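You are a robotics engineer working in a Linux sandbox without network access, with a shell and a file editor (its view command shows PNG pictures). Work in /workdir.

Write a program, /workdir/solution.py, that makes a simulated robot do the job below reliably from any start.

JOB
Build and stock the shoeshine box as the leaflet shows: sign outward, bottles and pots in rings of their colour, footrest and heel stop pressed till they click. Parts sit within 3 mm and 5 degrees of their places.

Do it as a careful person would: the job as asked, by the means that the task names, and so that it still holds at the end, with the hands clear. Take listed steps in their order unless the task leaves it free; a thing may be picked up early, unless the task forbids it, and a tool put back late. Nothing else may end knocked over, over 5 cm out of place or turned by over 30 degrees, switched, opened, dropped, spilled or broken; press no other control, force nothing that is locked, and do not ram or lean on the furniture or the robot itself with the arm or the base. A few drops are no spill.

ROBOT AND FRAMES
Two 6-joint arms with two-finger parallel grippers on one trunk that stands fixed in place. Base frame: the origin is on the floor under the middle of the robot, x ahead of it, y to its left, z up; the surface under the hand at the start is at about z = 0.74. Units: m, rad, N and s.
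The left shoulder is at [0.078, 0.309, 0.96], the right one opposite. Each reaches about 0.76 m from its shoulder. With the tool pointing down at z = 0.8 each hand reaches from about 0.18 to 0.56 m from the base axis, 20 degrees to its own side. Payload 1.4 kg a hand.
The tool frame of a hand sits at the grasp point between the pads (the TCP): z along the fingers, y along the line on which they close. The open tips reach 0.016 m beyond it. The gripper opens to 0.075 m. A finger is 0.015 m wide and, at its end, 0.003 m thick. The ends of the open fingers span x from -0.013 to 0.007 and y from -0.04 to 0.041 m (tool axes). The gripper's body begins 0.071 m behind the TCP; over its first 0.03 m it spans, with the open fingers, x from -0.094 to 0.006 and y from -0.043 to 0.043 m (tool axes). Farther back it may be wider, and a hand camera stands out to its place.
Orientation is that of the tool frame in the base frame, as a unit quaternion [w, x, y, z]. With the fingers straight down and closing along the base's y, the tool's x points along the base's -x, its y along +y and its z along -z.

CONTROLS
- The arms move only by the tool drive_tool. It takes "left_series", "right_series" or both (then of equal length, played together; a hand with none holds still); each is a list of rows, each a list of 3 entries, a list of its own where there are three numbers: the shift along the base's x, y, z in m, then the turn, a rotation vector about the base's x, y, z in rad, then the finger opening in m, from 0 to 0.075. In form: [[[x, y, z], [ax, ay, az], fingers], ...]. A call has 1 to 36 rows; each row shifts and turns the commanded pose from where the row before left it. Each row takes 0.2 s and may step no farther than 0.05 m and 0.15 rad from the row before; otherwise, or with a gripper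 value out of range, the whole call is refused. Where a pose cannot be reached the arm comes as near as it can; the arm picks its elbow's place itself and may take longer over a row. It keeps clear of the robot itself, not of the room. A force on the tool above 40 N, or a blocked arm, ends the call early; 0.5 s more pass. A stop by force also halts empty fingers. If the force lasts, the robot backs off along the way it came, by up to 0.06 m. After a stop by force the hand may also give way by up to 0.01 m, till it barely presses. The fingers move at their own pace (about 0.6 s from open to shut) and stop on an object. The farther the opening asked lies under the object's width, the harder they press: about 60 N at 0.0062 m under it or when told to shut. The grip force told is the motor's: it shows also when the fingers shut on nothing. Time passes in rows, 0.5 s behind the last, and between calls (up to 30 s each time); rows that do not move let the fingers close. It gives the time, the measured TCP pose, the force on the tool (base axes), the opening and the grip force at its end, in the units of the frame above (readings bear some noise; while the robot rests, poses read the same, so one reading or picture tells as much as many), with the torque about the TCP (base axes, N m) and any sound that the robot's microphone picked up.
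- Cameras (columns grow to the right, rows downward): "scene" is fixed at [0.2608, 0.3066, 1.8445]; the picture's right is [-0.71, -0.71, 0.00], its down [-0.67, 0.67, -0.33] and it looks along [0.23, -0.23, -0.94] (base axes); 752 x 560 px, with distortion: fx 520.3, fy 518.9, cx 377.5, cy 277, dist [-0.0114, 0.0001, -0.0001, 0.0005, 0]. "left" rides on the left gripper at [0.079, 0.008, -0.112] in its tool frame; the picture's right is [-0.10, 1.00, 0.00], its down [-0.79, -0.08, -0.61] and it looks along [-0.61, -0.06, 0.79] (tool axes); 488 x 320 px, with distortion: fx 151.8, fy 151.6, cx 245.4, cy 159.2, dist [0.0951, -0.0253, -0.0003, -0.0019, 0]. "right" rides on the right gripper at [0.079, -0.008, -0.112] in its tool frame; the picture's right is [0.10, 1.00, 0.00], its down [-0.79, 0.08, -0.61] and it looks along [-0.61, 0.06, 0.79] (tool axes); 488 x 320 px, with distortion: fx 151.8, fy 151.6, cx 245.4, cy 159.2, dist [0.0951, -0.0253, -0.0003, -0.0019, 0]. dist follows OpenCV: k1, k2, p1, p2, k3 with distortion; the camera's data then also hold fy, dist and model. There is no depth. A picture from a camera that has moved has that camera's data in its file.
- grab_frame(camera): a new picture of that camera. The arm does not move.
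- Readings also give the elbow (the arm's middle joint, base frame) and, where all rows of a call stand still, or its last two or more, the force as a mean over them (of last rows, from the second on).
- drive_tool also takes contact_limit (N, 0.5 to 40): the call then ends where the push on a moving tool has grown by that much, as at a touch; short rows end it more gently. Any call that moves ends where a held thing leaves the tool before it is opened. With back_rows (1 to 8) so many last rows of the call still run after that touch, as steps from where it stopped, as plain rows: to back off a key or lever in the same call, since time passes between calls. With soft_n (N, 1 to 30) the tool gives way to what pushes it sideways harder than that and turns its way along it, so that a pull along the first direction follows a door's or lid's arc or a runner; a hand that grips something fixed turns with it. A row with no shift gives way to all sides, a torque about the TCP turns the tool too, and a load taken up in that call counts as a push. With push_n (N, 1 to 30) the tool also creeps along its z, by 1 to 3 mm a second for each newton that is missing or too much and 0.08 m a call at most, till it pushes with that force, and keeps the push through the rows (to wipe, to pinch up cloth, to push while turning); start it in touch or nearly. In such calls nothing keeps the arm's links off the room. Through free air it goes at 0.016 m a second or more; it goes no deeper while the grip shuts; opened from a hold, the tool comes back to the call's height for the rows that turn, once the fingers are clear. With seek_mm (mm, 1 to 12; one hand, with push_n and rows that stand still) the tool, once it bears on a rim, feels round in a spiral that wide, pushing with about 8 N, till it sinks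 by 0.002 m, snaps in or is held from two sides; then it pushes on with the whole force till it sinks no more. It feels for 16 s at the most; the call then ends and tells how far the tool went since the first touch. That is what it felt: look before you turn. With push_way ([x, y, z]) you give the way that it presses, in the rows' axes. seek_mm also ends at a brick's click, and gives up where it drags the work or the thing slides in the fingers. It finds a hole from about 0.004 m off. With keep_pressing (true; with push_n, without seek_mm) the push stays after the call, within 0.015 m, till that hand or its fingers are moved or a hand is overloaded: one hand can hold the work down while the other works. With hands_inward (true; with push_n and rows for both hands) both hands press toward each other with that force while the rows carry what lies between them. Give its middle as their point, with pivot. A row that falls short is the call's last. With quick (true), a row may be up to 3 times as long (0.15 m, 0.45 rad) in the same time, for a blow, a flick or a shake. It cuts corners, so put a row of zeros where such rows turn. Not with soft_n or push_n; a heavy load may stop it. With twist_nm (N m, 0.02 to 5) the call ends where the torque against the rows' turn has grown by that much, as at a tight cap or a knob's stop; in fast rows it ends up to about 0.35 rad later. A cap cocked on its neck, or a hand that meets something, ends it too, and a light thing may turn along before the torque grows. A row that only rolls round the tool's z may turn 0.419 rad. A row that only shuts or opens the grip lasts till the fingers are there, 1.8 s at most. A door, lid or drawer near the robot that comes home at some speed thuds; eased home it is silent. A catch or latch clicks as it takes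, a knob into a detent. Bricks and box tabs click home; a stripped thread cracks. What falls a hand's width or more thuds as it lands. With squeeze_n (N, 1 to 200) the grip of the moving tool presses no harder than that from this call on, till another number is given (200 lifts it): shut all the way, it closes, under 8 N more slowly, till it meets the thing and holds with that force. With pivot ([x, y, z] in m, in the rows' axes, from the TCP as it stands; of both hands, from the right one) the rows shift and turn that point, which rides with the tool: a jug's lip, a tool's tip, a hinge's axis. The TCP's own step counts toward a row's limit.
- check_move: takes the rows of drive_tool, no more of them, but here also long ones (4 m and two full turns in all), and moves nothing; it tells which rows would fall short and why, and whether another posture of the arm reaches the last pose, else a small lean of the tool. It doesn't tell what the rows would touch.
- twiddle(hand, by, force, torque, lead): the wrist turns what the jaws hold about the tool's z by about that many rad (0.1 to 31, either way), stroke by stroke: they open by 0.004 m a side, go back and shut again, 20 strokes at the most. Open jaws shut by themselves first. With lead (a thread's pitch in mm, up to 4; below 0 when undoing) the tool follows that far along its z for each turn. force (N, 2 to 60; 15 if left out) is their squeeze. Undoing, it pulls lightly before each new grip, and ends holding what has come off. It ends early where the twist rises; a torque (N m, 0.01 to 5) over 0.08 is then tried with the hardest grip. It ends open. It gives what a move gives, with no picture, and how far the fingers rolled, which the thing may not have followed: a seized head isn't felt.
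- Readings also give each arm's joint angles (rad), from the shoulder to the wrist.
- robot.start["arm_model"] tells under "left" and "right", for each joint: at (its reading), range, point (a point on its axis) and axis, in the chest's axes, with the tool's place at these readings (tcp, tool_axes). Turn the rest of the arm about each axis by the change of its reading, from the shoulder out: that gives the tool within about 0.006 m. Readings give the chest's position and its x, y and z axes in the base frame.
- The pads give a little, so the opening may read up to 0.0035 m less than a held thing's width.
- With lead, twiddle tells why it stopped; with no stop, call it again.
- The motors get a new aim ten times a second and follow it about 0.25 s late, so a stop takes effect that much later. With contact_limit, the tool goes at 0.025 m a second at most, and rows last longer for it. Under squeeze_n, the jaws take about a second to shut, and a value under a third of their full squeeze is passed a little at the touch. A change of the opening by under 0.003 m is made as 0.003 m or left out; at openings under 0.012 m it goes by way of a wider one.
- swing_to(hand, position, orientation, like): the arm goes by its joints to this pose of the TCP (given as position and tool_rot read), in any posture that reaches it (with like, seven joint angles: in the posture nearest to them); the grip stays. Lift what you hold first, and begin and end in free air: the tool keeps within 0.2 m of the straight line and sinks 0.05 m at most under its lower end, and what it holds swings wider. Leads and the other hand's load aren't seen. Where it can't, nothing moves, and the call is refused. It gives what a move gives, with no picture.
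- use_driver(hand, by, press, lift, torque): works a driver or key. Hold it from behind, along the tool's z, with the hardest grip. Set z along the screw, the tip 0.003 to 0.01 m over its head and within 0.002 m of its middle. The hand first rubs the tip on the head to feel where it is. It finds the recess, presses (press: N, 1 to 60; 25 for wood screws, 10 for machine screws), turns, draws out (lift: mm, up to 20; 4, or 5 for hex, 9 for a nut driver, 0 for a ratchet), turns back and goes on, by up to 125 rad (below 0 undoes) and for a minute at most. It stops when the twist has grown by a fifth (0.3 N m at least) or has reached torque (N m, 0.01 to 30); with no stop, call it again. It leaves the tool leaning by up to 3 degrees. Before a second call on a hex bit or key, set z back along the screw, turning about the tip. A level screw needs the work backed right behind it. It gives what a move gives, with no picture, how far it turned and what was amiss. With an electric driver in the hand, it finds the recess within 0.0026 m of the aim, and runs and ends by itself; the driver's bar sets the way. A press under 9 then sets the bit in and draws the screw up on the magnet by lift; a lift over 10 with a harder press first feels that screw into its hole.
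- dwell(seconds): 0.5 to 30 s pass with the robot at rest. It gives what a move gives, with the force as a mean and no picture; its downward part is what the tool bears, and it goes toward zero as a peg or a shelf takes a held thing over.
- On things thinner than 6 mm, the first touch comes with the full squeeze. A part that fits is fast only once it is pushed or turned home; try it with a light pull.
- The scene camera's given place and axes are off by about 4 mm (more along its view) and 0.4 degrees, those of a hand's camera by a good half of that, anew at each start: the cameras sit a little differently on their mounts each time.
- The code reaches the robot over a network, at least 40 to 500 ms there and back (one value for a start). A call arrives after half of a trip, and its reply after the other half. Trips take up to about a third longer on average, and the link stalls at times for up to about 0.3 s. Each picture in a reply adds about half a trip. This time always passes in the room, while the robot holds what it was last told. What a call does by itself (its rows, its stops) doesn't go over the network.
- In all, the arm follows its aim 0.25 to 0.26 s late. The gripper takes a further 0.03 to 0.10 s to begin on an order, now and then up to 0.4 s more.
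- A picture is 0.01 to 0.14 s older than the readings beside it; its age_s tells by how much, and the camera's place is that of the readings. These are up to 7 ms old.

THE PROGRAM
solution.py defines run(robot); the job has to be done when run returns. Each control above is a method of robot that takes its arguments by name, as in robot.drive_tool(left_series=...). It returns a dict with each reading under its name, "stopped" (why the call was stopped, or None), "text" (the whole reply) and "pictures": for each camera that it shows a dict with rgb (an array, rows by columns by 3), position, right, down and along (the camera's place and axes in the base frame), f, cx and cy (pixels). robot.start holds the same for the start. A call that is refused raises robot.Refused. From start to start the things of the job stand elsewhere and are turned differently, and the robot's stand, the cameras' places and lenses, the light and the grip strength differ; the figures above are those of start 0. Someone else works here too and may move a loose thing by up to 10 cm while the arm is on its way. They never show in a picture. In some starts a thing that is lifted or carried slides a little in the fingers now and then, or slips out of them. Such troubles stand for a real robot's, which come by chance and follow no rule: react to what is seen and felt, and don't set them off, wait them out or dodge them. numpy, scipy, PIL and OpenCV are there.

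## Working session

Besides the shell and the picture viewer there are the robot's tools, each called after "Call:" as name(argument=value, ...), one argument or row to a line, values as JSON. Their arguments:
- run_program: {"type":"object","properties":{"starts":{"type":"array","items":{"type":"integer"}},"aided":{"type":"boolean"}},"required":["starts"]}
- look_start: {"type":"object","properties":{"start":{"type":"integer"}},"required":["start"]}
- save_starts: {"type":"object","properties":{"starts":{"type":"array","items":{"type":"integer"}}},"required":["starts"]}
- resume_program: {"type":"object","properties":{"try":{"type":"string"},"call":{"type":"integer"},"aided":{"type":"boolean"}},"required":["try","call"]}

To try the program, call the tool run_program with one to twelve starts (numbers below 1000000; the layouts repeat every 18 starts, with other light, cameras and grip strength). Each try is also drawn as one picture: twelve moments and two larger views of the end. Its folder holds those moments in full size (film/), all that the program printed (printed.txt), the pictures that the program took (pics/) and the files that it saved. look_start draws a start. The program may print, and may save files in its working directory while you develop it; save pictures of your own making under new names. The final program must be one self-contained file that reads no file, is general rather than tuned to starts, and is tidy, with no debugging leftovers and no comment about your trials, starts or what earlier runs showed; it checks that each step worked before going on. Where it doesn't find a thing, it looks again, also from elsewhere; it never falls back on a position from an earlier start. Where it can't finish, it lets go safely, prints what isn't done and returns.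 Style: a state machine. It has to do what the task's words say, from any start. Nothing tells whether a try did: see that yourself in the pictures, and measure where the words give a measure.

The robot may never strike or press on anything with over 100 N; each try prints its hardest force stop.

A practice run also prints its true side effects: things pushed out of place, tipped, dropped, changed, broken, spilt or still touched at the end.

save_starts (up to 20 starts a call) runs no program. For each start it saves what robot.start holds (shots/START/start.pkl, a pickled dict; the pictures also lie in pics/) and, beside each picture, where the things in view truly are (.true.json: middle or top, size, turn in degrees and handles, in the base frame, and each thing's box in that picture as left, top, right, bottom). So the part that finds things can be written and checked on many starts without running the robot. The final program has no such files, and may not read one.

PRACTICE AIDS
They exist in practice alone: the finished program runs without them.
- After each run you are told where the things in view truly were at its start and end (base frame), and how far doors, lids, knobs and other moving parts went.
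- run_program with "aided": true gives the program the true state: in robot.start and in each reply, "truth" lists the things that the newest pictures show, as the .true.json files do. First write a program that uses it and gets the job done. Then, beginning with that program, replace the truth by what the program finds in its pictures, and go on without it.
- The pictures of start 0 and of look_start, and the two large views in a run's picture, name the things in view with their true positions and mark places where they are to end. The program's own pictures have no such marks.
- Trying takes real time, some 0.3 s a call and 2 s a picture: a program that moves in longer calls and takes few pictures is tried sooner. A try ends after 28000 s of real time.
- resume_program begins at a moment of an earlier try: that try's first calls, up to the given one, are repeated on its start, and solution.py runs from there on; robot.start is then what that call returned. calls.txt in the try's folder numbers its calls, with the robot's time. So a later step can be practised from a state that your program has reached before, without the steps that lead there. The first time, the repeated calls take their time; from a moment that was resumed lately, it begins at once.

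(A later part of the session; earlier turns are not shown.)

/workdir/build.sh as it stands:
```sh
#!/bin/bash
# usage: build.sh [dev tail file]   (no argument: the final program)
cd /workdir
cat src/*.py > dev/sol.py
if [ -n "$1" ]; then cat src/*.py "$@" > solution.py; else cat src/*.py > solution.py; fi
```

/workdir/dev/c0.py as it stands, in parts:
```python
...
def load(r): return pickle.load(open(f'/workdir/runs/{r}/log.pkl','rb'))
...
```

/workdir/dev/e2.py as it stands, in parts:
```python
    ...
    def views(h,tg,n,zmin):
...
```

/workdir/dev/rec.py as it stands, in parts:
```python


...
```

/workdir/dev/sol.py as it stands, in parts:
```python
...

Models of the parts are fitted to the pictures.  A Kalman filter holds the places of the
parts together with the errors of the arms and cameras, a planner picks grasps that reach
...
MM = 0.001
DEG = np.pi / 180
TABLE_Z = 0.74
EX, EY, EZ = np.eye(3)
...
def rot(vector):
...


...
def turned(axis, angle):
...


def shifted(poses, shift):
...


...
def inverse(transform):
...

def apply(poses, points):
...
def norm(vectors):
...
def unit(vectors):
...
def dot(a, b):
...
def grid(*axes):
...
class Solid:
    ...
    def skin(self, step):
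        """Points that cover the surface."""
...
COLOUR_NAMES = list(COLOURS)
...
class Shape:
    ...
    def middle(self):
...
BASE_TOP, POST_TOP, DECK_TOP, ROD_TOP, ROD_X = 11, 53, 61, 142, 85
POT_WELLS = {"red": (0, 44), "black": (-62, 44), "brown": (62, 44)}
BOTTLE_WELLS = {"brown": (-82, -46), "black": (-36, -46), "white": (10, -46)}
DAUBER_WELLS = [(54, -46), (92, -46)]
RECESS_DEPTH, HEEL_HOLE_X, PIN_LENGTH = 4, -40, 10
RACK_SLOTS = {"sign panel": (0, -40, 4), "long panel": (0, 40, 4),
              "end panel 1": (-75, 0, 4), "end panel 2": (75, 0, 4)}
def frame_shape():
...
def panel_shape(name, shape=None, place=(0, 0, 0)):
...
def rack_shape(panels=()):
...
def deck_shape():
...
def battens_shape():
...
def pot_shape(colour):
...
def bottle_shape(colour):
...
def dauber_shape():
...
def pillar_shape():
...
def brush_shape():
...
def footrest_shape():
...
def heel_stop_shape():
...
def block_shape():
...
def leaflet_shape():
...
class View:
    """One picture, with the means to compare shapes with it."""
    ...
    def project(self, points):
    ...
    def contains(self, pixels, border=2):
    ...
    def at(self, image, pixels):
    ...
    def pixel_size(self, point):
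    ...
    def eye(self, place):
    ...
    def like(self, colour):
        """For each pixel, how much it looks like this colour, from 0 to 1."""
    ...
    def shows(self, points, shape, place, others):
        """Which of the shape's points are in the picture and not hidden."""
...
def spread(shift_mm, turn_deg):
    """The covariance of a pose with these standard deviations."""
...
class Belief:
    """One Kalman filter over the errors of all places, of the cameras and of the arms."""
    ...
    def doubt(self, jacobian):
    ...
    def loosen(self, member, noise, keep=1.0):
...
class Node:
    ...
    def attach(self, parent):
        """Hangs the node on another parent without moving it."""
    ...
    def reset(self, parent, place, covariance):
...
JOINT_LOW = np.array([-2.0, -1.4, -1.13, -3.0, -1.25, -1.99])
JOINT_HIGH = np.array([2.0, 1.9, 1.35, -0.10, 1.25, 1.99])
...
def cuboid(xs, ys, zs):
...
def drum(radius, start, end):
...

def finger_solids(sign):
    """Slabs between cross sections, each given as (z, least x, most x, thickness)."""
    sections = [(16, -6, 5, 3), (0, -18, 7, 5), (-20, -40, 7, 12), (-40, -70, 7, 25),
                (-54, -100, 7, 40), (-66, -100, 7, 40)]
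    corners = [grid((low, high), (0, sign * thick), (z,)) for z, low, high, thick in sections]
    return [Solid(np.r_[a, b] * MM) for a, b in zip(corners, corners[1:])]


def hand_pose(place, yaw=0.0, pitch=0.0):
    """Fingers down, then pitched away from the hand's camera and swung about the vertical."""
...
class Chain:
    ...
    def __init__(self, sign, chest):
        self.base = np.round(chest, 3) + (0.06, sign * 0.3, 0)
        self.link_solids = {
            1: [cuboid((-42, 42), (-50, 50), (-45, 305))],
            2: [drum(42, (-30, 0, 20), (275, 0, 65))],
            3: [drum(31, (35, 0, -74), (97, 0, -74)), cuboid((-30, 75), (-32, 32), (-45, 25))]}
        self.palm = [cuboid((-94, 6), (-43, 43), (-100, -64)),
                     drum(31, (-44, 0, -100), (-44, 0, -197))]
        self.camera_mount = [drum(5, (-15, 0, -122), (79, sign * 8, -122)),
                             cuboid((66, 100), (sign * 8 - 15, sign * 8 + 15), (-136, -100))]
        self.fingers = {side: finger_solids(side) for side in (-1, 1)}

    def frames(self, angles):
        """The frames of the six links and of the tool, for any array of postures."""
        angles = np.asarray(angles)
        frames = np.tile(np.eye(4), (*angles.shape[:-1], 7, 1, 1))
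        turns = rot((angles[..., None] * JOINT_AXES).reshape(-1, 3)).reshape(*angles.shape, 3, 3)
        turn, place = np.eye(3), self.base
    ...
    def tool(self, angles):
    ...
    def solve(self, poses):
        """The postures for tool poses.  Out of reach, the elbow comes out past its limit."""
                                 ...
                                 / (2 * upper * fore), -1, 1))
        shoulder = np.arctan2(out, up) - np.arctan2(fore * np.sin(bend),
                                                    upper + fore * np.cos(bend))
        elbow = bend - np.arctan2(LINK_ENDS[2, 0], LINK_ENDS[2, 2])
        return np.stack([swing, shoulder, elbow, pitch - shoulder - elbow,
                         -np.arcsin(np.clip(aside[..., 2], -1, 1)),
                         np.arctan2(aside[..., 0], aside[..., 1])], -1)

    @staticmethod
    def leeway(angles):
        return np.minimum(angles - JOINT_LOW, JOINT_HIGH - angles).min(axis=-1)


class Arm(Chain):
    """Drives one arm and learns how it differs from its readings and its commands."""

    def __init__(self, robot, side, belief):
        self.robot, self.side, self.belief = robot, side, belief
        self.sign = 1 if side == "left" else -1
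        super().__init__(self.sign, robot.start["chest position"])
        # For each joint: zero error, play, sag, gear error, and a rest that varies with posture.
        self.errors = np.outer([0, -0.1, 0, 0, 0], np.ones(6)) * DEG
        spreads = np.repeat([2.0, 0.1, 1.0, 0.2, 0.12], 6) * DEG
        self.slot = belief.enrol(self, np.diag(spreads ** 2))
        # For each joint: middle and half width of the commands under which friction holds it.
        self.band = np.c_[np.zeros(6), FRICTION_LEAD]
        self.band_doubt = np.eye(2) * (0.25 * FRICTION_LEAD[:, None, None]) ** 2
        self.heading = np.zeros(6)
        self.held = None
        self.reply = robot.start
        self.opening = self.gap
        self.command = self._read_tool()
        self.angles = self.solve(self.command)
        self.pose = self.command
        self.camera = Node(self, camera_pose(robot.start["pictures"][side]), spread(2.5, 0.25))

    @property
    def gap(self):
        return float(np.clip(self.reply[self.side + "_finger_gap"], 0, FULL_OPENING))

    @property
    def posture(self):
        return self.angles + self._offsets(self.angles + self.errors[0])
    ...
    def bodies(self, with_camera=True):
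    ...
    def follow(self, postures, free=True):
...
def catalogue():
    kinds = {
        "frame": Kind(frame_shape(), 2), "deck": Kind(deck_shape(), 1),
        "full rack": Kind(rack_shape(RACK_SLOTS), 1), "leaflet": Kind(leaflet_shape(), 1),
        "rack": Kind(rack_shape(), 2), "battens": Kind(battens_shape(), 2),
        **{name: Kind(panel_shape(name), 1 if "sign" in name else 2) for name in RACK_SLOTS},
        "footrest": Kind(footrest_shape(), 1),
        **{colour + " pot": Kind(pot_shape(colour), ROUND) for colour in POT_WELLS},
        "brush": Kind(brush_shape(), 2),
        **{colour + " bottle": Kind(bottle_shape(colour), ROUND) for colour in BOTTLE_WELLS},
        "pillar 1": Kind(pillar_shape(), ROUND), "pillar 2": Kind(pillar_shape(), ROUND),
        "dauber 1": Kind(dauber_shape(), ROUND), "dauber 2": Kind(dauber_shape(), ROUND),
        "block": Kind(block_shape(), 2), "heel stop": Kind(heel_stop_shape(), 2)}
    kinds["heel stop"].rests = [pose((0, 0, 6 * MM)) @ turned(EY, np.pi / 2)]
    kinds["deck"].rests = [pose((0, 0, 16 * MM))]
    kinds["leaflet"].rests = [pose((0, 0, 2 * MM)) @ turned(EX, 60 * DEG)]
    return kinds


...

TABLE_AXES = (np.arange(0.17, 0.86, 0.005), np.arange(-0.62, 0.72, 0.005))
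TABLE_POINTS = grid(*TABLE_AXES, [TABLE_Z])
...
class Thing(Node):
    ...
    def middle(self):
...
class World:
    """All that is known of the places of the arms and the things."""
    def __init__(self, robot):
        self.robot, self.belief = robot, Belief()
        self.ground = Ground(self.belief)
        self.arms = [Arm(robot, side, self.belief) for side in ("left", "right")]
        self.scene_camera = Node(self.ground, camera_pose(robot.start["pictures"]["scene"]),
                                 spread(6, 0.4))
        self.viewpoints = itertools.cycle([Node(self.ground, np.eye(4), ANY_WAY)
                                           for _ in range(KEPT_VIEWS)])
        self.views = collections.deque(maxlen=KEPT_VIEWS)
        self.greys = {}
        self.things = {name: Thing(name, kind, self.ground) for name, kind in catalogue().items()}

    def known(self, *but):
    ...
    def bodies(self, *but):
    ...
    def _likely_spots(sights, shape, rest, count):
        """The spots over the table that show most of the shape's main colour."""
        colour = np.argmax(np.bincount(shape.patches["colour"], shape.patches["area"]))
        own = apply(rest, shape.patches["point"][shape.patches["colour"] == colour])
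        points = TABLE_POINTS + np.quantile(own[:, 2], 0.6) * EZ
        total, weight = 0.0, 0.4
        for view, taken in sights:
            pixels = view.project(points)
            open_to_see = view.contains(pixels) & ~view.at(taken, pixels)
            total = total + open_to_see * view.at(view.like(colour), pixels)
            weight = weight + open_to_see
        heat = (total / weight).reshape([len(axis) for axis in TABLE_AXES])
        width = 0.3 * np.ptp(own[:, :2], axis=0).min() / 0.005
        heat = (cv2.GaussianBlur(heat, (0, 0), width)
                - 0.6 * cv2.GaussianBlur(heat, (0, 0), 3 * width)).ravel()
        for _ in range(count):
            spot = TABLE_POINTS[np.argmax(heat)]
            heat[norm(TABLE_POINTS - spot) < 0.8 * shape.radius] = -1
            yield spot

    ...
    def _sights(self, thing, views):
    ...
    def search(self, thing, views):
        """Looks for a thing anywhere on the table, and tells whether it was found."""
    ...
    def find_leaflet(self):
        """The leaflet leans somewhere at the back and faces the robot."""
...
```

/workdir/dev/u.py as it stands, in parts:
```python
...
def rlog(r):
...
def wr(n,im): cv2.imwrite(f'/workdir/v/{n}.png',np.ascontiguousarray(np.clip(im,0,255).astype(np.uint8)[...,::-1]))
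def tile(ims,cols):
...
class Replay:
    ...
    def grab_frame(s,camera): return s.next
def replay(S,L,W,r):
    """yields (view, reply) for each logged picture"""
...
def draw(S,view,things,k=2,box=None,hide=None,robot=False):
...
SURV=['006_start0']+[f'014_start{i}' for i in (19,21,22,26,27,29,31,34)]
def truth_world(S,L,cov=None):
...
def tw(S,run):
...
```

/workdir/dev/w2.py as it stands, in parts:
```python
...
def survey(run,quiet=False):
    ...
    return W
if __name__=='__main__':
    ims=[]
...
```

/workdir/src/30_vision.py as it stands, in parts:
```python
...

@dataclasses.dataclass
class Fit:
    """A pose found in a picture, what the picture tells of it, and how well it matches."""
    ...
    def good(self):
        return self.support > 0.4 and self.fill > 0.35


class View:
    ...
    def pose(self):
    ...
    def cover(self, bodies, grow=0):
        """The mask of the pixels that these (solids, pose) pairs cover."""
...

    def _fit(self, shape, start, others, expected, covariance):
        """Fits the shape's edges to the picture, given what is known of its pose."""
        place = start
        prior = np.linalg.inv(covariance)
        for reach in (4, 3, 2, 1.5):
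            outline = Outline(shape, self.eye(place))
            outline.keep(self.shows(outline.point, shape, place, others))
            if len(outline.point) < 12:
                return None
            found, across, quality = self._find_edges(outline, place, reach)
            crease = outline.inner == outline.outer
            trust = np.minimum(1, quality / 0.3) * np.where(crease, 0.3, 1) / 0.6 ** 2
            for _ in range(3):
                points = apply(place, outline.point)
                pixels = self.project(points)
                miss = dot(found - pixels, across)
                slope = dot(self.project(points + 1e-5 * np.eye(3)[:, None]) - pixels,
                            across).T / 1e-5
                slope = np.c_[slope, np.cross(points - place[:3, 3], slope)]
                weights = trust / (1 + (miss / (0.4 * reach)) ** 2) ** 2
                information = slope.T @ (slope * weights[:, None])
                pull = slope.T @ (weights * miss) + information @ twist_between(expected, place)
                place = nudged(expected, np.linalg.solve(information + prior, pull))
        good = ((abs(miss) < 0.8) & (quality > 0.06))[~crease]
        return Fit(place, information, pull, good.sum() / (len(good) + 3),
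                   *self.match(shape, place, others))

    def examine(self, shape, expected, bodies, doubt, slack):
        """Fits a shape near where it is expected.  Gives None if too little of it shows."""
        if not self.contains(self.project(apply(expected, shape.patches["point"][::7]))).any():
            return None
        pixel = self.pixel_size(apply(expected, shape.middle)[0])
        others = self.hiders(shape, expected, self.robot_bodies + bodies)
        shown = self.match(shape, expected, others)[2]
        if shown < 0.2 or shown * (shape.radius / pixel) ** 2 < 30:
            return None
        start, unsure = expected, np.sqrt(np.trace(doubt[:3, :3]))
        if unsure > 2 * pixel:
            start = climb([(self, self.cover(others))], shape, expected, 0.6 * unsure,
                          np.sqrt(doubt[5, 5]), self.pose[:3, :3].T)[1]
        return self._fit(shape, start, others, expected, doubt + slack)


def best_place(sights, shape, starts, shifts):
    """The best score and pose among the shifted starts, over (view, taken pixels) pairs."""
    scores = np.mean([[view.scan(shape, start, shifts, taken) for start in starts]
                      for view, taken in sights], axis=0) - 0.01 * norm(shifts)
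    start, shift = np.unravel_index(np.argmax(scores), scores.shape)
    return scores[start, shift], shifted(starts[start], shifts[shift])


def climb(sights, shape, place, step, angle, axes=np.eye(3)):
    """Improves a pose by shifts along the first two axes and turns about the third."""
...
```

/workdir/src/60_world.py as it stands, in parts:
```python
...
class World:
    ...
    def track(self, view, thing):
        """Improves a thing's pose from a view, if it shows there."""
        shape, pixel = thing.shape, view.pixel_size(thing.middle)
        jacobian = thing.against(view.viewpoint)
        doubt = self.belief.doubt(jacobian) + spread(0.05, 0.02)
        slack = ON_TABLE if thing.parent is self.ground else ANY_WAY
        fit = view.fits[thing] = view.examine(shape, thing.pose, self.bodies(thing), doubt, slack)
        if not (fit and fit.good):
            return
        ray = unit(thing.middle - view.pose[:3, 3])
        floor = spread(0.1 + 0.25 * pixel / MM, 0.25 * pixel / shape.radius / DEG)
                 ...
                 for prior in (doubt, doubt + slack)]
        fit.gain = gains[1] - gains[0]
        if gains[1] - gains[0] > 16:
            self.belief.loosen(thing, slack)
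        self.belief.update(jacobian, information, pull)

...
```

```bash
cd /workdir/dev; cat > w5.py <<'EOF'
from u import *
import sol as S
from w2 import survey
for run in SURV:
    L=rlog(run); last={}
    for i,(n,kw,rep) in enumerate(L):
        for t in rep.get('truth',[]):
            if t['name'] in('round dauber','end panel','pillar'): continue
            k=(t['centre'],t['yaw'])
            if last.setdefault(t['name'],k)!=k: print(run,i,t['name'],last[t['name']],k); last[t['name']]=k
W=survey('014_start26')
for v in W.views: print(' | '.join(f"{t.name[:5]} {f.support:.2f} {getattr(f,'gain',-1):.0f}" for t,f in v.fits.items() if f))
print([a.errors[0]/S.DEG for a in W.arms]); print([a.errors[0]/S.DEG for a in tw(S,'014_start26').arms])
wr('a',tile([draw(S,W.views[i],W.known(),1,hide=W) for i in (0,1,3,4,5,9)],3))
EOF
export OMP_NUM_THREADS=1 OPENBLAS_NUM_THREADS=1; python3 w5.py
```

```text
014_start31 16 box frame ([0.447, 0.016, 0.811], 89.0) ([0.476, 0.025, 0.811], 89.0)
26 11s leaf 0.39 [ 0.31 -0.34] -90|frae 90/61 7|deck 86/61 -90|fulk 72/70 -90|foot 92/55 -1|redt 83/0 20|blat 86/40 10|brot 89/50 14|bruh 86/0 11|broe 88/0 13|blae 86/35 10|whie 74/33 9|pil1 85/78 161|pil2 72/0 12|dau1 87/82 11|dau2 82/0 13|blok 78/0 -1|heep 85/48 -1|ok 5/5 12/15 7/7 4/8 13/16 4/6 2/2 12/13 10/11 1/2 5/10
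frame 0.94 0 | deck 0.49 8 | full  0.83 9 | footr 0.90 0 | heel  0.94 1
frame 0.93 0 | deck 0.42 2 | footr 0.99 2 | black 0.91 0 | brown 0.94 11 | brush 0.90 3 | brown 0.94 21 | black 0.89 0 | white 0.76 0 | pilla 0.43 5 | pilla 0.92 7 | daube 0.85 0 | daube 0.77 33 | block 0.94 3 | heel  0.96 18
frame 0.95 0 | full  0.89 2 | red p 0.89 0 | pilla 0.97 0 | daube 0.86 0 | block 0.86 0 | heel  0.93 0
frame 0.66 3 | red p 0.51 3 | black 0.33 -1 | brown 0.78 0 | pilla 0.28 -1 | daube 0.83 22 | block 0.88 10 | heel  0.92 23
frame 0.88 0 | deck 0.36 -1 | full  0.90 1 | footr 0.99 0 | red p 0.94 15 | black 0.85 3 | brown 0.58 15 | brush 0.89 18 | brown 0.93 1 | black 0.92 0 | white 0.79 1 | pilla 0.62 49 | pilla 0.94 2 | daube 0.86 0 | daube 0.86 1 | block 0.96 1
frame 0.86 0 | deck 0.25 -1 | full  0.68 1 | red p 0.32 -1 | white 0.76 0 | heel  0.88 1
frame 0.88 1 | full  0.80 0
frame 0.91 0 | black 0.91 0 | brown 0.92 3 | brush 0.83 1 | brown 0.90 0 | black 0.79 1 | white 0.31 -1 | pilla 0.94 4 | pilla 0.90 7 | daube 0.82 1 | daube 0.94 1 | block 0.85 1 | heel  0.92 6
frame 0.90 2 | deck 0.34 -1 | full  0.81 0 | footr 0.93 1 | brush 0.71 5 | black 0.88 1 | white 0.65 0 | pilla 0.92 1 | pilla 0.92 7 | daube 0.84 0 | heel  0.94 0
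deck 0.96 8 | full  0.31 -1
frame 0.72 1 | deck 0.83 0 | red p 0.95 31 | brown 0.94 0 | brush 0.94 0 | brown 0.24 -1 | pilla 0.51 1 | pilla 0.59 21 | daube 0.27 -1 | block 0.73 55
[array([ 0.25, -0.38, -0.9 , -1.8 , -1.08,  2.24]), array([ 0.5 , -0.08, -0.37, -0.78, -2.13,  0.65])]
[array([ 0.25,  0.34, -1.6 , -0.95, -1.1 ,  1.79]), array([ 0.81, -0.67,  0.47, -0.75, -2.15, -0.09])]
```

```bash
cd /workdir; python3 - <<'EOF'
p='/workdir/src/30_vision.py'; s=open(p).read()
s=s.replace('''    def _fit(self, shape, start, others, expected, covariance):''','''    def _fit(self, shape, start, others, expected, covariance, reaches):''').replace("for reach in (4, 3, 2, 1.5):","for reach in reaches:")
old=s[s.index("        start, unsure = expected, np.sqrt"):s.index("def best_place")]
new='''        unsure = np.sqrt(np.trace(doubt[:3, :3]))
        fits = [self._fit(shape, expected, others, expected, doubt + slack, (4, 3, 2, 1.5))]
        if fits[0] and (unsure > 3 * pixel or not fits[0].sure):
            start = climb([(self, self.cover(others))], shape, expected,
                          max(0.6 * unsure, 2 * pixel), 0.06, self.pose[:3, :3].T)[1]
            reach = np.clip(round(0.2 * shape.radius / pixel), 4, 9)
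            fits.append(self._fit(shape, start, others, expected, doubt + 4 * slack,
                                  (reach, reach, 4, 3, 2, 1.5)))
        return max(filter(None, fits), key=lambda fit: fit.merit + 0.04 * (fit is fits[0]),
                   default=None)


'''
s=s.replace(old,new)
s=s.replace('''        return self.support > 0.4 and self.fill > 0.35
''','''        return self.support > 0.45 and self.fill > 0.35

    @property
    def sure(self):
        return self.support > 0.7 and self.fill > 0.5
''').replace("@dataclasses.dataclass\nclass Fit","@dataclasses.dataclass(eq=False)\nclass Fit")
open(p,'w').write(s)
p='/workdir/src/60_world.py'; s=open(p).read()
s=s.replace('''        if gains[1] - gains[0] > 16:
            self.belief.loosen(thing, slack)
''','''        moved = gains[1] - gains[0] > 16
        if not fit.sure and (gains[0] > 16 or np.trace(doubt[:3, :3]) > (2 * pixel) ** 2):
            return
        if moved:
            self.belief.loosen(thing, slack)
''')
open(p,'w').write(s)
EOF
./build.sh; cd dev; export OMP_NUM_THREADS=1 OPENBLAS_NUM_THREADS=1; (python3 w2.py 006_start0 014_start{19,21,22,26} > /tmp/d0 & python3 w2.py 014_start{27,29,31,34} >/tmp/d1; wait); cat /tmp/d0 /tmp/d1 | cut -d'|' -f2-8,12,19-
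```

```text
frae 91/86 7|deck 90/68 -89|fulk 76/73 -89|foot 94/57 -1|redt 82/0 10|blat 87/0 9|brot 87/0 12|whie 77/52 7|ok 13/13 7/7 4/4 10/10 11/11 9/9 5/5 11/11 11/11 4/4 17/17
frae 90/82 4|deck 86/63 -90|fulk 69/67 -90|foot 91/56 -1|redt 82/0 5|blat 85/50 5|brot 87/56 5|whie 76/0 4|ok 6/6 13/13 8/8 8/8 12/12 7/8 3/3 11/11 10/10 3/3 15/16
frae 91/89 6|deck 72/51 -90|fulk 73/71 -89|foot 92/54 -1|redt 83/0 6|blat 84/50 3|brot 89/53 6|whie 78/0 4|ok 8/8 12/12 9/9 9/9 13/13 6/7 5/5 12/12 8/9 5/5 17/17
frae 90/82 6|deck 89/65 -90|fulk 73/70 -90|foot 90/58 -1|redt 83/0 6|blat 88/0 6|brot 88/0 6|whie 76/47 7|ok 5/5 13/13 8/8 11/11 14/14 7/7 4/4 12/12 7/7 4/4 17/17
frae 89/86 9|deck 86/62 -90|fulk 72/69 -90|foot 92/55 -1|redt 83/0 11|blat 85/40 8|brot 89/51 9|whie 73/31 8|ok 5/5 16/16 7/7 8/8 15/15 6/6 2/2 13/13 10/10 2/2 11/11
frae 90/43 5|deck 89/65 -90|fulk 74/72 -90|foot 93/54 -1|redt 81/0 6|blat 83/0 5|brot 86/0 7|whie 71/0 5|ok 4/4 14/14 8/8 8/8 14/14 6/6 2/2 9/9 9/9 3/3 11/11
frae 86/85 6|deck 88/65 -90|fulk 77/74 -90|foot 90/54 -1|redt 80/0 6|blat 88/51 6|brot 87/0 6|whie 72/48 6|ok 6/6 11/11 7/7 7/7 15/15 8/9 2/2 11/11 9/9 3/3 7/7
frae 84/81 14|deck 78/52 -90|fulk 67/65 -90|foot 92/59 -1|redt 84/0 2|blat 83/53 3|brot 86/53 3|whie 78/48 1|ok 3/6 11/13 7/10 7/11 15/15 5/8 3/4 12/14 1/5 2/3 12/17
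frae 86/85 5|deck 87/61 -90|fulk 72/70 -90|foot 89/58 -1|redt 70/0 5|blat 83/0 5|brot 86/0 6|whie 77/45 6|ok 3/3 14/14 6/6 9/10 15/15 5/5 1/1 11/12 8/8 2/2 10/11
```

```bash
cd /workdir; cat > src/55_kinds.py <<'EOF'


# ------------------------------------------------------------------------------- parts

ROUND = 24
GRASP = np.dtype([("tool", float, (4, 4)), ("width", float), ("cost", float)])


def pinches(point, width, pitches, yaws=(0,), cost=0.0, pad=3):
    """Grasps that put the spot of the pads which lies `pad` mm beyond the TCP on a point."""
    return [(hand_pose(np.array(point) * MM, yaw * DEG, pitch * DEG) @ pose(-pad * MM * EZ),
             width * MM, cost + (pitch / 45) ** 2) for yaw in yaws for pitch in pitches]


class Kind:
    """What the parts of one sort share.  Turned by 1 / folds of a turn, a part is the same."""

    def __init__(self, shape, folds, weight=0.0, grasps=(), rests=((0, 0, 0),), height=0):
        self.shape, self.folds, self.weight = shape, folds, weight
        self.grasps = np.array(list(grasps), GRASP)
        self.symmetries = np.array([turned(EZ, 2 * np.pi * i / folds) for i in range(folds)])
        turns = [turned(np.array(rest), DEG) for rest in rests]
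        self.rests = [shifted(turn, (height * MM - apply(turn, shape.corners)[:, 2].min()) * EZ)
                      for turn in turns]


def round_kind(shape, weight, *grips):
    """Each grip is given as (height, width, cost)."""
    grasps = [grasp for height, width, cost in grips
              for grasp in pinches((0, 0, height), width, range(-50, 81, 10), cost=cost)]
    return Kind(shape, ROUND, weight, grasps, [(0, 0, 0), (0, 90, 0)])


def panel_kind(name):
    """A panel is best held so that one of its ends lies under the hand's camera."""
    offsets = {0: 0.0, 20: 0.3, -12: 1.0} if "end" in name else {42: 0.0, 62: 0.6, 10: 3.0}
    grasps = [grasp for offset, cost in offsets.items() for sign, yaw in ((-1, 0), (1, 180))
              for grasp in pinches((sign * offset, 0, 32), 6, range(-20, 51, 10), [yaw], cost)]
    return Kind(panel_shape(name), 1 if "sign" in name else 2, 0.3, grasps)


def deck_kind():
    """The fingers reach into two of the wells."""
    grasps = []
    for colour, cost in (("white", 0.0), ("black", 3.0)):
        pot, bottle = np.array(POT_WELLS["red"]), np.array(BOTTLE_WELLS[colour])
        across = unit(pot - bottle)
        rims = np.array([pot - 18.5 * across, bottle + 13 * across])
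        yaw = np.arctan2(-across[0], across[1]) / DEG
        grasps += pinches((*rims.mean(axis=0), 4), norm(rims[0] - rims[1]), range(-20, 46, 5),
                          [yaw, yaw + 180], cost, pad=6)
    return Kind(deck_shape(), 1, 1.6, grasps, height=16)


def bar_kind(shape, folds, weight, height, *grips, **options):
    """Each grip is given as (place along the part, width, cost)."""
    grasps = [grasp for x, width, cost in grips for grasp in
              pinches((x, 0, height), width, range(-30, 51, 10), (0, 180), cost, pad=8)]
    return Kind(shape, folds, weight, grasps, **options)


def catalogue():
    """All things, in the order in which they are looked for."""
    pillar = round_kind(pillar_shape(), 0.2, (56, 24, 0), (66, 24, 0.7))
    dauber = round_kind(dauber_shape(), 0.2, (84, 16, 0))
    heel_grasps = pinches((0, 0, PIN_LENGTH + 8), 40, range(-60, 96, 5), pad=12.5)
    return {
        "frame": Kind(frame_shape(), 2),
        "deck": deck_kind(),
        "battens": Kind(battens_shape(), 2),
        "full rack": Kind(rack_shape(RACK_SLOTS), 1),
        "rack": Kind(rack_shape(), 2),
        **{name: panel_kind(name) for name in RACK_SLOTS},
        "leaflet": Kind(leaflet_shape(), 1, rests=[(60, 0, 0)]),
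        "footrest": bar_kind(footrest_shape(), 1, 1.2, 12, (0, 52, 0), (-25, 50, 1), (25, 54, 1)),
        **{colour + " pot": round_kind(pot_shape(colour), 0.6, (67, 40, 0), (73, 40, 1))
           for colour in POT_WELLS},
        "brush": bar_kind(brush_shape(), 2, 0.4, 23, (0, 31, 0), (-15, 31, 0.2), (15, 31, 0.2),
                          (-28, 31, 0.6), (28, 31, 0.6)),
        **{colour + " bottle": round_kind(bottle_shape(colour), 0.5, (90, 22, 0), (66, 30, 0.3))
           for colour in BOTTLE_WELLS},
        "pillar 1": pillar, "pillar 2": pillar, "dauber 1": dauber, "dauber 2": dauber,
        "block": Kind(block_shape(), 2),
        "heel stop": Kind(heel_stop_shape(), 2, 0.1, heel_grasps, [(0, 90, 0)])}


@dataclasses.dataclass
class Step:
    """A part's seat on the frame, and how far the part slides down to it, in mm."""

    name: str
    place: tuple
    depth: float
    yaw: float = 0.0
    clicks: bool = False

    @property
    def seat(self):
        return pose(np.array(self.place) * MM) @ turned(EZ, self.yaw * DEG)


WELL_DEPTH = DECK_TOP - BASE_TOP
STEPS = [
    Step("sign panel", (0, -70, BASE_TOP), 42),
    Step("long panel", (0, 70, BASE_TOP), 42),
    Step("end panel 1", (-118, 0, BASE_TOP), 42, yaw=90),
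    Step("end panel 2", (118, 0, BASE_TOP), 42, yaw=90),
    Step("deck", (0, 0, POST_TOP), ROD_TOP - POST_TOP),
    *[Step(colour + " pot", (*well, BASE_TOP), WELL_DEPTH) for colour, well in POT_WELLS.items()],
    *[Step(colour + " bottle", (*well, BASE_TOP), WELL_DEPTH)
      for colour, well in BOTTLE_WELLS.items()],
    Step("dauber 1", (*DAUBER_WELLS[0], BASE_TOP), WELL_DEPTH),
    Step("dauber 2", (*DAUBER_WELLS[1], BASE_TOP), WELL_DEPTH),
    Step("brush", (0, 0, DECK_TOP - RECESS_DEPTH), RECESS_DEPTH),
    Step("pillar 1", (-ROD_X, 0, DECK_TOP), ROD_TOP - DECK_TOP),
    Step("pillar 2", (ROD_X, 0, DECK_TOP), ROD_TOP - DECK_TOP),
    Step("footrest", (0, 0, DECK_TOP + 70), ROD_TOP - DECK_TOP - 70, clicks=True),
    Step("heel stop", (HEEL_HOLE_X, 0, DECK_TOP + 88 - PIN_LENGTH), PIN_LENGTH, clicks=True),
]
EOF
python3 - <<'EOF'
p='/workdir/src/50_arm.py'; s=open(p).read()
s=s.replace('''        self.fingers = {side: finger_solids(side) for side in (-1, 1)}
''','''        self.fingers = {side: finger_solids(side) for side in (-1, 1)}
        skins = {side: skin(solids, 8 * MM) for side, solids in self.fingers.items()}
        skins[0] = skin(self.palm + self.camera_mount, 10 * MM)
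        self.hand_skin = np.vstack(list(skins.values()))
        self.hand_sides = np.repeat(list(skins), [len(points) for points in skins.values()])
        self.link_skins = {link: skin(self.link_solids[link], 25 * MM) for link in (2, 3)}
''')
s=s.replace('''def finger_solids(sign):''','''def skin(solids, step):
    return np.vstack([solid.skin(step) for solid in solids])


def finger_solids(sign):''')
s=s.replace('''    @staticmethod
    def leeway(angles):''','''    def points(self, angles, gap):
        """Points that cover the hand and the forearm, for each posture."""
        frames = self.frames(angles).astype(np.float32)
        hand = self.hand_skin + np.outer(self.hand_sides * gap / 2, EY)
        return np.concatenate([apply(frames[..., link, :, :], points.astype(np.float32))
                               for link, points in {6: hand, **self.link_skins}.items()], -2)

    def self_clearance(self, angles):
        """How far the hand's camera stays from the middle lines of its own arm."""
        frames = self.frames(angles)
        camera = apply(frames[..., 6, :, :], self.camera_mount[1].middle[None])
        starts, links = frames[..., 1:3, :3, 3], np.diff(frames[..., 1:4, :3, 3], axis=-2)
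        share = np.clip(dot(camera - starts, links) / dot(links, links), 0, 1)
        return norm(camera - starts - links * share[..., None]).min(axis=-1)

    def raised(self, angles, heights):
        """The postures with the tool higher up, pitched as little as reach demands."""
        tools = shifted(self.tool(angles), np.outer(heights, EZ))
        sideways = np.c_[-np.sin(angles[:, 0]), np.cos(angles[:, 0]), np.zeros(len(angles))]
        pitches = np.arange(-40, 71) * DEG
        tools = np.repeat(tools[:, None], len(pitches), axis=1)
        turns = rot((-pitches[:, None] * sideways[:, None]).reshape(-1, 3))
        tools[..., :3, :3] = turns.reshape(len(angles), -1, 3, 3) @ tools[..., :3, :3]
        options = self.solve(tools)
        lacking = np.maximum(0, np.minimum(0.03, self.leeway(angles))[:, None] - 1e-6
                             - self.leeway(options))
        best = options[np.arange(len(angles)), np.argmin(30 * lacking + abs(pitches), axis=1)]
        return np.clip(best, JOINT_LOW, JOINT_HIGH)

    @staticmethod
    def leeway(angles):''')
open(p,'w').write(s)
p='/workdir/src/60_world.py'; s=open(p).read()
s=s.replace("TABLE_AXES = (np.arange(0.17, 0.86, 0.005), np.arange(-0.62, 0.72, 0.005))","TABLE_AXES = (np.arange(0.15, 1.0, 0.005), np.arange(-0.75, 0.85, 0.005))")
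s=s.replace('''        self.greys = {}
''','''        self.greys = {}
        self.table = np.array([(axis[0], axis[-1]) for axis in TABLE_AXES]).T
''')
old=s[s.index("    @staticmethod\n    def _likely_spots"):s.index("        width = 0.3 * np.ptp")]
new='''    @staticmethod
    def _votes(sights, colour, height):
        """For each spot over the table, how many views show the colour and how many see it."""
        total, count = 0.0, 0
        for view, taken in sights:
            pixels = view.project(TABLE_POINTS + height * EZ)
            open_to_see = view.contains(pixels) & ~view.at(taken, pixels)
            total = total + open_to_see * view.at(view.like(colour), pixels)
            count = count + open_to_see
        return np.reshape([total, count], [2, *map(len, TABLE_AXES)])

    def over_table(self, points, border=0.0):
        flat = points[..., :2]
        return ((flat > self.table[0] + border) & (flat < self.table[1] - border)).all(axis=-1)

    def find_table(self):
        """The table top reaches as far as the views show it grey."""
        total, count = self._votes(self._sights(None, self.views), 0, 0)
        votes = np.clip(total - 0.4 * count, -1, 1)
        for _, axis in itertools.product(range(2), (1, 0)):
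            across = TABLE_AXES[1 - axis]
            inside = (across > self.table[0, 1 - axis]) & (across < self.table[1, 1 - axis])
            running = np.cumsum(votes.compress(inside, 1 - axis).sum(axis=1 - axis))
            gains = np.triu(running - running[:, None])
            ends = np.unravel_index(np.argmax(gains), gains.shape)
            self.table[:, axis] = TABLE_AXES[axis][list(ends)]

    def _likely_spots(self, sights, shape, rest, count):
        """The spots over the table that show most of the shape's main colour."""
        colour = np.argmax(np.bincount(shape.patches["colour"], shape.patches["area"]))
        own = apply(rest, shape.patches["point"][shape.patches["colour"] == colour])
        total, seen = self._votes(sights, colour, np.quantile(own[:, 2], 0.6))
        heat = total / (seen + 0.4) * self.over_table(TABLE_POINTS).reshape(total.shape)
'''
s=s.replace(old,new)
s+='''
    def evidence(self, thing, points, normal, colour):
        """How much these points on a face of a thing show a colour, and in how many pixels."""
        total, pixels = 0.0, 1e-6
        area = np.prod(np.sort(np.ptp(points, axis=0))[1:])
        world_points = apply(thing.pose, points)
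        for view in self.views:
            facing = max(0, unit(view.eye(thing.pose) - points.mean(axis=0)) @ normal - 0.15)
            seen = view.shows(points, thing.shape, thing.pose,
                              view.robot_bodies + self.bodies(thing))
            weight = seen * facing * area / len(points) / view.pixel_size(world_points) ** 2
            total += weight @ view.at(view.like(COLOUR_NAMES.index(colour)),
                                      view.project(world_points))
            pixels += weight.sum()
        return total / pixels, pixels

    def _put_beside(self, name, other, offset):
        thing = self.things[name]
        thing.reset(other, other.pose @ pose(np.array(offset) * MM), spread((1, 1, 0.3), 0.4))
        thing.attach(self.ground)
        thing.known = True

    def _unpack_rack(self):
        """Tells the sign panel by its lettering, and takes the panels one by one from here on."""
        rack = self.things["full rack"]
        lettering = grid(np.linspace(-60, 60, 25), [-43], np.linspace(20, 38, 4)) * MM
        this_side, other_side = (self.evidence(rack, lettering * (1, sign, 1), -sign * EY, "sign")
                                 for sign in (1, -1))
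        if (other_side[0] - 0.2) * other_side[1] > (this_side[0] - 0.2) * this_side[1]:
            rack.local = rack.local @ turned(EZ, np.pi)
        rack.ev=this_side,other_side
        for name, offset in {"rack": (0, 0, 0), **RACK_SLOTS}.items():
            self._put_beside(name, rack, offset)
        rack.known = False

    def find_all(self):
        """Looks in the kept views for all that is not known, and tells what is still missing."""
        things, views = self.things, list(self.views)
        for name, thing in things.items():
            if thing.known or name in ("battens", "rack", *RACK_SLOTS):
                continue
            if name == "leaflet":
                self.find_leaflet()
                self.find_table()
            elif name == "full rack":
                if not things["rack"].known and self.search(thing, views):
                    self._unpack_rack()
            elif self.search(thing, views) and name == "deck":
                self._put_beside("battens", thing, (0, 0, -16))
        return [name for name in ("frame", *(step.name for step in STEPS))
                if not things[name].known]
'''
open(p,'w').write(s)
EOF
cat > src/70_planner.py <<'EOF'


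# ---------------------------------------------------------------------------- planning

CELL = 2 * MM
MAP_CORNER, MAP_SIZE = np.array([-0.2, -0.9], np.float32), (660, 950)
MARGINS = np.array([0, 2, 4, 8, 14, 24]) * MM
TIGHTNESS = np.array([np.inf, 12.0, 5.0, 2.0, 0.7, 0.2, 0.0])
TRUNK = [cuboid((-190, 160), (-450, 450), (700, 855)), drum(50, (-20, 0, 855), (-20, 0, 1900)),
         *[drum(55, (60, y, 855), (60, y, 1000)) for y in (-300, 300)]]
PICK_PLAY, PLACE_PLAY = 20 * MM, 8 * MM
HOVER = 12 * MM
HOP_COST = 9.0


class Relief:
    """The heights of all obstacles over the table, widened by each of the margins."""

    def __init__(self, world, *but):
        heights = np.full(MAP_SIZE, 2.0, np.float32)
        (_, right), (far, left) = self._cells(world.table + [(0, 0), (0, 0.05)])
        heights[:far, right:left] = TABLE_Z
        for solids, place in [(TRUNK, np.eye(4)), *world.bodies(*but)]:
            for solid in solids:
                self._stamp(heights, solid, place)
        self.levels = [heights]
        for step in np.diff(MARGINS):
            disc = cv2.getStructuringElement(cv2.MORPH_ELLIPSE, (2 * round(step / CELL) + 1,) * 2)
            self.levels.append(cv2.dilate(self.levels[-1], disc))

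    @staticmethod
    def _cells(points):
        cells = ((points[..., :2] - MAP_CORNER) / CELL + 0.5).astype(np.int32)
        return np.clip(cells, 0, np.array(MAP_SIZE, np.int32) - 1)

    def _stamp(self, heights, solid, place):
        corners = apply(place, solid.corners)
        cells = self._cells(corners)
        mask = np.zeros(np.ptp(cells, axis=0) + 1, np.uint8)
        cv2.fillConvexPoly(mask, cv2.convexHull((cells - cells.min(axis=0))[:, ::-1].copy()), 1)
        cells = np.argwhere(mask) + cells.min(axis=0)
        planes = solid.planes @ inverse(place)
        planes = planes[planes[:, 2] > 0.3]
        tops = -((cells * CELL + MAP_CORNER) @ planes[:, :2].T + planes[:, 3]) / planes[:, 2]
        np.maximum.at(heights, tuple(cells.T), tops.min(axis=1, initial=corners[:, 2].max()))

    def depth(self, points, level=-1):
        """How far the points lie under the tops of the widened obstacles."""
        cells = self._cells(points)
        return self.levels[level][cells[..., 0], cells[..., 1]] - points[..., 2]

    def tightness(self, clouds):
        """For each cloud of points a cost that grows as it comes closer to an obstacle."""
        kept = np.full(len(clouds), len(MARGINS))
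        owners, chosen = np.nonzero(self.depth(clouds) > -0.5 * MM)
        points = clouds[owners, chosen]
        for level in reversed(range(len(MARGINS))):
            hit = self.depth(points, level) > -0.5 * MM
            owners, points = owners[hit], points[hit]
            kept[owners] = level
        return TIGHTNESS[kept]


def strain(arm, angles):
    """A cost for postures near the limits, where the arm is hard to steer."""
    leeway = arm.leeway(angles)
    cost = (3 * np.exp(-np.maximum(leeway, 0) / 0.08) + 0.3 * angles[..., 4] ** 2
            + 20 * np.minimum(angles[..., 2] + 0.7, 0) ** 2 + 0.15 * angles[..., 5] ** 2)
    return np.where(leeway > 0.025, cost, np.inf)


@dataclasses.dataclass
class Spot:
    """A place for a part, and how far the part has to slide straight up to leave it."""

    pose: np.ndarray
    depth: float = 0.0


@dataclasses.dataclass
class Hop:
    """One arm takes a part by a grasp and brings it to a spot."""

    arm: Arm
    tool: np.ndarray
    width: float
    spot: Spot
    cost: float


def stances(arm, kind, grasps, spot, relief, play):
    """For each grasp the least cost of holding a part at a spot, and the symmetry that has it."""
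    tools = spot.pose @ kind.symmetries[:, None] @ grasps["tool"]
    angles = arm.solve(tools)
    above = arm.solve(shifted(tools, (spot.depth + HOVER) * EZ))
    cost = np.maximum(strain(arm, angles), strain(arm, above))
    for width in np.unique(grasps["width"]):
        chosen = np.isfinite(cost) & (grasps["width"] == width)
        if chosen.any():
            cost[chosen] += (relief.tightness(arm.points(angles[chosen], width + play))
                             + np.where(arm.self_clearance(angles[chosen]) < 0.085, np.inf, 0))
    return cost.min(axis=0), cost.argmin(axis=0)


def free_spots(world, kind, relief, count=30):
    """Places spread over the table where a part can be set down for a new grasp."""
    rest = kind.rests[0]
    rest = shifted(rest, -apply(rest, kind.shape.middle)[0] * (1, 1, 0))
    footprint = apply(rest, skin(kind.shape.solids, 0.015)) * (1, 1, 0)
    centres = grid(np.arange(0.24, 0.6, 0.02), np.arange(-0.42, 0.6, 0.02), [TABLE_Z])
    spots = []
    for yaw in np.arange(12 if kind.folds < ROUND else 1) * 30 * DEG:
        points = centres[:, None] + apply(turned(EZ, yaw), footprint)
        free = centres[((relief.depth(points) < MM) & world.over_table(points, 0.03)).all(axis=1)]
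        apart = 1 - norm(free - (0.4, 0, TABLE_Z))
        for _ in range(min(len(free), count if kind.folds == ROUND else count // 3)):
            centre = free[np.argmax(apart)]
            apart = np.minimum(apart, norm(free - centre))
            spots.append(Spot(pose(centre) @ turned(EZ, yaw) @ rest))
    return spots


def plan_hop(world, thing, start, goal, shunned):
    """The first hop of the best way from one spot to another, or None."""
    kind, relief = thing.kind, Relief(world, thing)

    def costs(spot, play):
        found = [stances(arm, kind, kind.grasps, spot, relief, play) for arm in world.arms]
        return [np.array(part) for part in zip(*found)]

    taking, symmetry = costs(start, PICK_PLAY)
    taking = taking + kind.grasps["cost"] + shunned
    spots, holding, onward = [goal], costs(goal, PLACE_PLAY)[0][None], np.zeros(1)
    if (taking + holding).min() > HOP_COST + taking.min() + holding.min():
        spots += free_spots(world, kind, relief)
        holding = np.array([holding[0]] + [costs(spot, PICK_PLAY)[0] for spot in spots[1:]])
        between = np.array([(each + holding + kind.grasps["cost"]).min(axis=(1, 2))
                            for each in holding]) + HOP_COST
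        onward = np.r_[0, between[1:, 0]]
        onward = np.minimum(onward, (between + onward).min(axis=1))
    total = taking + holding + onward[:, None, None]
    spot, arm, grasp = np.unravel_index(np.argmin(total), total.shape)
    thing.dbg=(taking.min(1),holding[0].min(1),taking[arm,grasp],holding[spot,arm,grasp],spot)
    if not np.isfinite(total.min()):
        return None
    return Hop(world.arms[arm], kind.symmetries[symmetry[arm, grasp]] @ kind.grasps["tool"][grasp],
               kind.grasps["width"][grasp], spots[spot], total.min())
EOF
./build.sh; cd dev; cat > p1.py <<'EOF'
from u import *
import sol as S, os
def world(run):
    L=rlog(run); r=Replay(L); W=S.World(r); f=f'/tmp/w_{run}.pkl'
    if os.path.exists(f):
        P,W.table=pickle.load(open(f,'rb'))
        for n,p in P.items(): W.things[n].local=p; W.things[n].known=True
        return W
    _,WT=truth_world(S,L)
    for v,rep in replay(S,L,W,r): pass
    print(run,W.find_all(),(W.table-WT.things['deck'].pose[:2,3]).ravel().round(3),np.ravel(W.things['full rack'].ev))
    fr=W.things['frame']
    if fr.pose[:3,0]@WT.things['frame'].pose[:3,0]<0: fr.local=fr.local@S.turned(S.EZ,np.pi)
    pickle.dump(({t.name:t.pose for t in W.known()},W.table),open(f,'wb')); return W
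def mock(W):
    out=[]
    for st in S.STEPS:
        t=W.things[st.name]; goal=S.Spot(W.things['frame'].pose@st.seat,st.depth*1e-3); o=st.name[:3]+st.name[-1]
        for k in range(3):
            h=S.plan_hop(W,t,S.Spot(t.pose,0.016 if 'panel' in st.name else 0),goal,0)
            if h is None: o+=' NONE %s %s'%(t.dbg[0].round(),t.dbg[1].round()); break
            o+=' %s%.0f %.0f+%.0f'%(h.arm.side[0].upper(),np.degrees(np.arctan2(-h.tool[2,0],-h.tool[2,2])),t.dbg[2],t.dbg[3])
            t.local=h.spot.pose
            if h.spot is goal: break
        t.local=goal.pose
        if k or h is None or h.cost>THR: out.append(o)
    return '|'.join(out)
THR=5
if __name__=='__main__':
    for run in (sys.argv[1:] or SURV):
        W=world(run); t0=time.time(); print(run[-2:],W.things['frame'].pose[:2,3],mock(W),'%.0fs'%(time.time()-t0))
EOF
export OMP_NUM_THREADS=1 OPENBLAS_NUM_THREADS=1; (python3 p1.py 006_start0 014_start{19,21,22,26} > /tmp/d0 2>&1 & python3 p1.py 014_start{27,29,31,34} >/tmp/d1 2>&1; wait); cat /tmp/d0 /tmp/d1
```

```text
006_start0 [] [-0.14 -0.96  0.59  0.35] [  0.71 484.69   0.     0.  ]
t0 [0.45 0.08] lonl L-20 4+2|end1 L-10 2+3|end2 L-0 0+0 L50 2+12|foot NONE [inf inf] [0. 0.]|heep R85 4+0 L-40 1+1 2s
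014_start19 [] [-0.12 -0.97  0.59  0.34] [  0.63 368.93   0.     0.  ]
19 [0.39 0.06] end2 L10 0+0 R-10 2+3|foot L10 5+0|heep L90 5+0 L55 2+0 2s
014_start21 [] [-0.14 -0.96  0.58  0.35] [  0.69 453.87   0.     0.  ]
21 [0.44 0.06] end2 L-0 0+0 L50 2+12|pil2 R70 7+1|heep R80 3+0 L-40 1+1 2s
014_start22 [] [-0.14 -0.96  0.57  0.34] [  0.68 495.98   0.     0.  ]
22 [0.49 0.08] lonl L30 3+4|end1 NONE [ 0. inf] [inf inf]|end2 L50 4+12|blat R20 0+0 L20 0+1|heep R-40 1+0 L-40 1+1 2s
014_start26 [] [-0.12 -0.97  0.59  0.34] [  0.72 442.84   0.     0.  ]
26 [0.45 0.07] end1 L-20 1+8|whie NONE [inf inf] [0. 0.]|heep NONE [inf inf] [0. 0.] 1s
014_start27 [] [-0.12 -0.96  0.58  0.34] [  0.7  461.19   0.     0.  ]
27 [0.46 0.08] end1 L-0 0+0 L50 2+12|end2 L-0 0+0 L50 2+12|dau2 R10 0+0 L10 0+1|bruh R20 2+5 3s
014_start29 [] [-0.14 -0.96  0.59  0.34] [  0.7 619.4   0.    0. ]
29 [0.53 0.04] lonl NONE [inf inf] [inf  4.]|end1 L10 0+0 L50 2+12|end2 L50 3+12|redt R50 6+0|blat R30 0+0 L30 0+2|heep R70 3+0 L-40 1+2 3s
014_start31 [] [-0.15 -0.96  0.59  0.34] [  0.33 617.8    0.     0.  ]
31 [0.46 0.02] lonl NONE [inf inf] [0. 0.]|end1 L10 0+0 R-0 1+12|end2 L-0 1+12|blat NONE [inf inf] [0. 0.]|bruh R30 3+2|foot R-0 0+0 L30 0+0|heep NONE [inf inf] [0. 0.] 2s
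014_start34 [] [-0.12 -0.97  0.58  0.34] [  0.72 450.06   0.     0.  ]
34 [ 0.43 -0.02] end1 L-0 0+0 L50 2+12|heep R-60 14+0 R-40 1+1 2s
```

```bash
cd /workdir; cat > dev/e7.py <<'EOF'

def jmove(arm,q,speed=0.2):
    q0=arm.posture; T=arm.tool(np.linspace(q0,q,10)); L=norm(np.diff(T[:,:3,3],axis=0)).sum()
    n=int(max(L/(0.2*speed),abs(q-q0).max()/0.13))+1
    ok=arm.follow(np.linspace(q0,q,n+1)[1:])
    if not ok: print('stop',arm.reply['stopped'])
def lookout(arm,sw,rad,pitch,z=0.98):
    p=arm.base+rad*np.array([np.cos(sw*DEG),np.sin(sw*DEG),0]); p[2]=z
    return np.clip(arm.solve(hand_pose(p,sw*DEG,pitch*DEG)),JOINT_LOW,JOINT_HIGH)
def run(robot):
    b=Belief(); L,R=Arm(robot,'left',b),Arm(robot,'right',b)
    for a,ps in ((R,[(30,0.25,0),(0,0.42,10),(0,0.2,0)]),(L,[(10,0.27,0),(10,0.44,10),(-38,0.33,0)])):
        for p in ps:
            jmove(a,lookout(a,*p)); robot.grab_frame(camera=a.side)
    jmove(L,L.solve(hand_pose((0.36,0.16,0.97),0,0)))
    q=R.solve(hand_pose((0.28,-0.03,1.12),70*DEG,75*DEG)); print(q,R.leeway(q)); jmove(R,np.clip(q,JOINT_LOW,JOINT_HIGH))
    for yaw,pitch in [(y,0) for y in range(70,-131,-20)]+[(-100,30),(-100,60),(-70,80),(0,60)]:
        q=L.solve(hand_pose((0.36,0.16,0.97),yaw*DEG,pitch*DEG)); jmove(L,np.clip(q,JOINT_LOW,JOINT_HIGH)); robot.grab_frame(camera='left'); robot.grab_frame(camera='right')
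EOF
./build.sh dev/e7.py dev/rec.py
```

```text
(no output)
```

Call:
run_program(
  starts=[2],
  aided=true,
)

```text
start 2: the program ran to its end; ended at 74 s after 59 calls; force stops 0; side effects: none; picture: runs/015_start2/film.png
truly, at the start (base frame, m): box frame middle [0.456, 0.15, 0.811], turned -92.0 degrees; sign panel middle [0.505, 0.485, 0.765], turned -90.0 degrees; long panel middle [0.585, 0.485, 0.765], turned -90.0 degrees; end panel middle [0.545, 0.56, 0.765], turned -90.0 degrees; end panel middle [0.545, 0.41, 0.765], turned -90.0 degrees; brown dye bottle middle [0.254, -0.145, 0.787], turned 98.0 degrees; black dye bottle middle [0.484, -0.125, 0.787], turned -121.0 degrees; white dye bottle middle [0.315, -0.105, 0.787], turned 24.0 degrees; round dauber middle [0.281, -0.007, 0.788], turned -26.0 degrees; round dauber middle [0.377, -0.031, 0.788], turned 121.0 degrees; black cream pot middle [0.597, 0.298, 0.777], turned -81.0 degrees; red cream pot middle [0.415, -0.103, 0.777], turned 144.0 degrees; brown cream pot middle [0.637, -0.196, 0.777], turned 170.0 degrees; well deck middle [0.355, 0.485, 0.76], turned -90.0 degrees; buffing brush middle [0.289, -0.307, 0.755], turned 82.0 degrees; pillar middle [0.623, 0.161, 0.775], turned 55.0 degrees
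truly, at the end (base frame, m): box frame middle [0.456, 0.15, 0.811], turned -92.0 degrees; sign panel middle [0.505, 0.485, 0.765], turned -90.0 degrees; long panel middle [0.585, 0.485, 0.765], turned -90.0 degrees; end panel middle [0.545, 0.56, 0.765], turned -90.0 degrees; end panel middle [0.545, 0.41, 0.765], turned -90.0 degrees; brown dye bottle middle [0.254, -0.145, 0.787], turned 98.0 degrees; black dye bottle middle [0.484, -0.125, 0.787], turned -121.0 degrees; white dye bottle middle [0.315, -0.105, 0.787], turned 24.0 degrees; round dauber middle [0.281, -0.007, 0.788], turned -26.0 degrees; round dauber middle [0.377, -0.031, 0.788], turned 121.0 degrees; black cream pot middle [0.597, 0.298, 0.777], turned -81.0 degrees; red cream pot middle [0.415, -0.103, 0.777], turned 144.0 degrees; brown cream pot middle [0.637, -0.196, 0.777], turned 170.0 degrees; well deck middle [0.355, 0.485, 0.76], turned -90.0 degrees; buffing brush middle [0.289, -0.307, 0.755], turned 82.0 degrees; pillar middle [0.623, 0.161, 0.775], turned 55.0 degrees
[ 0.65 -0.5   0.6  -1.36  0.55  0.16] 0.70449249171645
calls 59 real 52 cpu 0
```

```bash
cd /workdir/dev; cat > g1.py <<'EOF'
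from u import *
import sol as S
L=rlog('015_start2'); r,W=truth_world(S,L); D=[];own=[]
for v,rep in replay(S,L,W,r):
    if 'right' in rep['pictures']: D.append((rep['pictures']['right'],v.pose.copy(),W.arms[0].pose.copy()))
    else: own.append((rep['pictures']['left'],W.arms[0].camera.local.copy()))
D=D[3:]; pickle.dump((D,own),open('/tmp/g.pkl','wb'))
class N: pass
ims=[]
a=W.arms[0]
for p,C,T in D[0:14]:
    n=N(); n.local=C; v=S.View(p,n); v.riders=[(a.palm+a.camera_mount,S.inverse(C)@T)]+[(s,S.inverse(C)@T@S.pose(k*.0375*S.EY)) for k,s in a.fingers.items()]
    ims.append(draw(S,v,[],1.5,box=(130,130,360,320),robot=True))
wr('a',tile([ims[i] for i in (0,1,2,3,4,5,6,7,9,10,12,13)],4))
EOF
python3 g1.py
```

```text
(no output)
```

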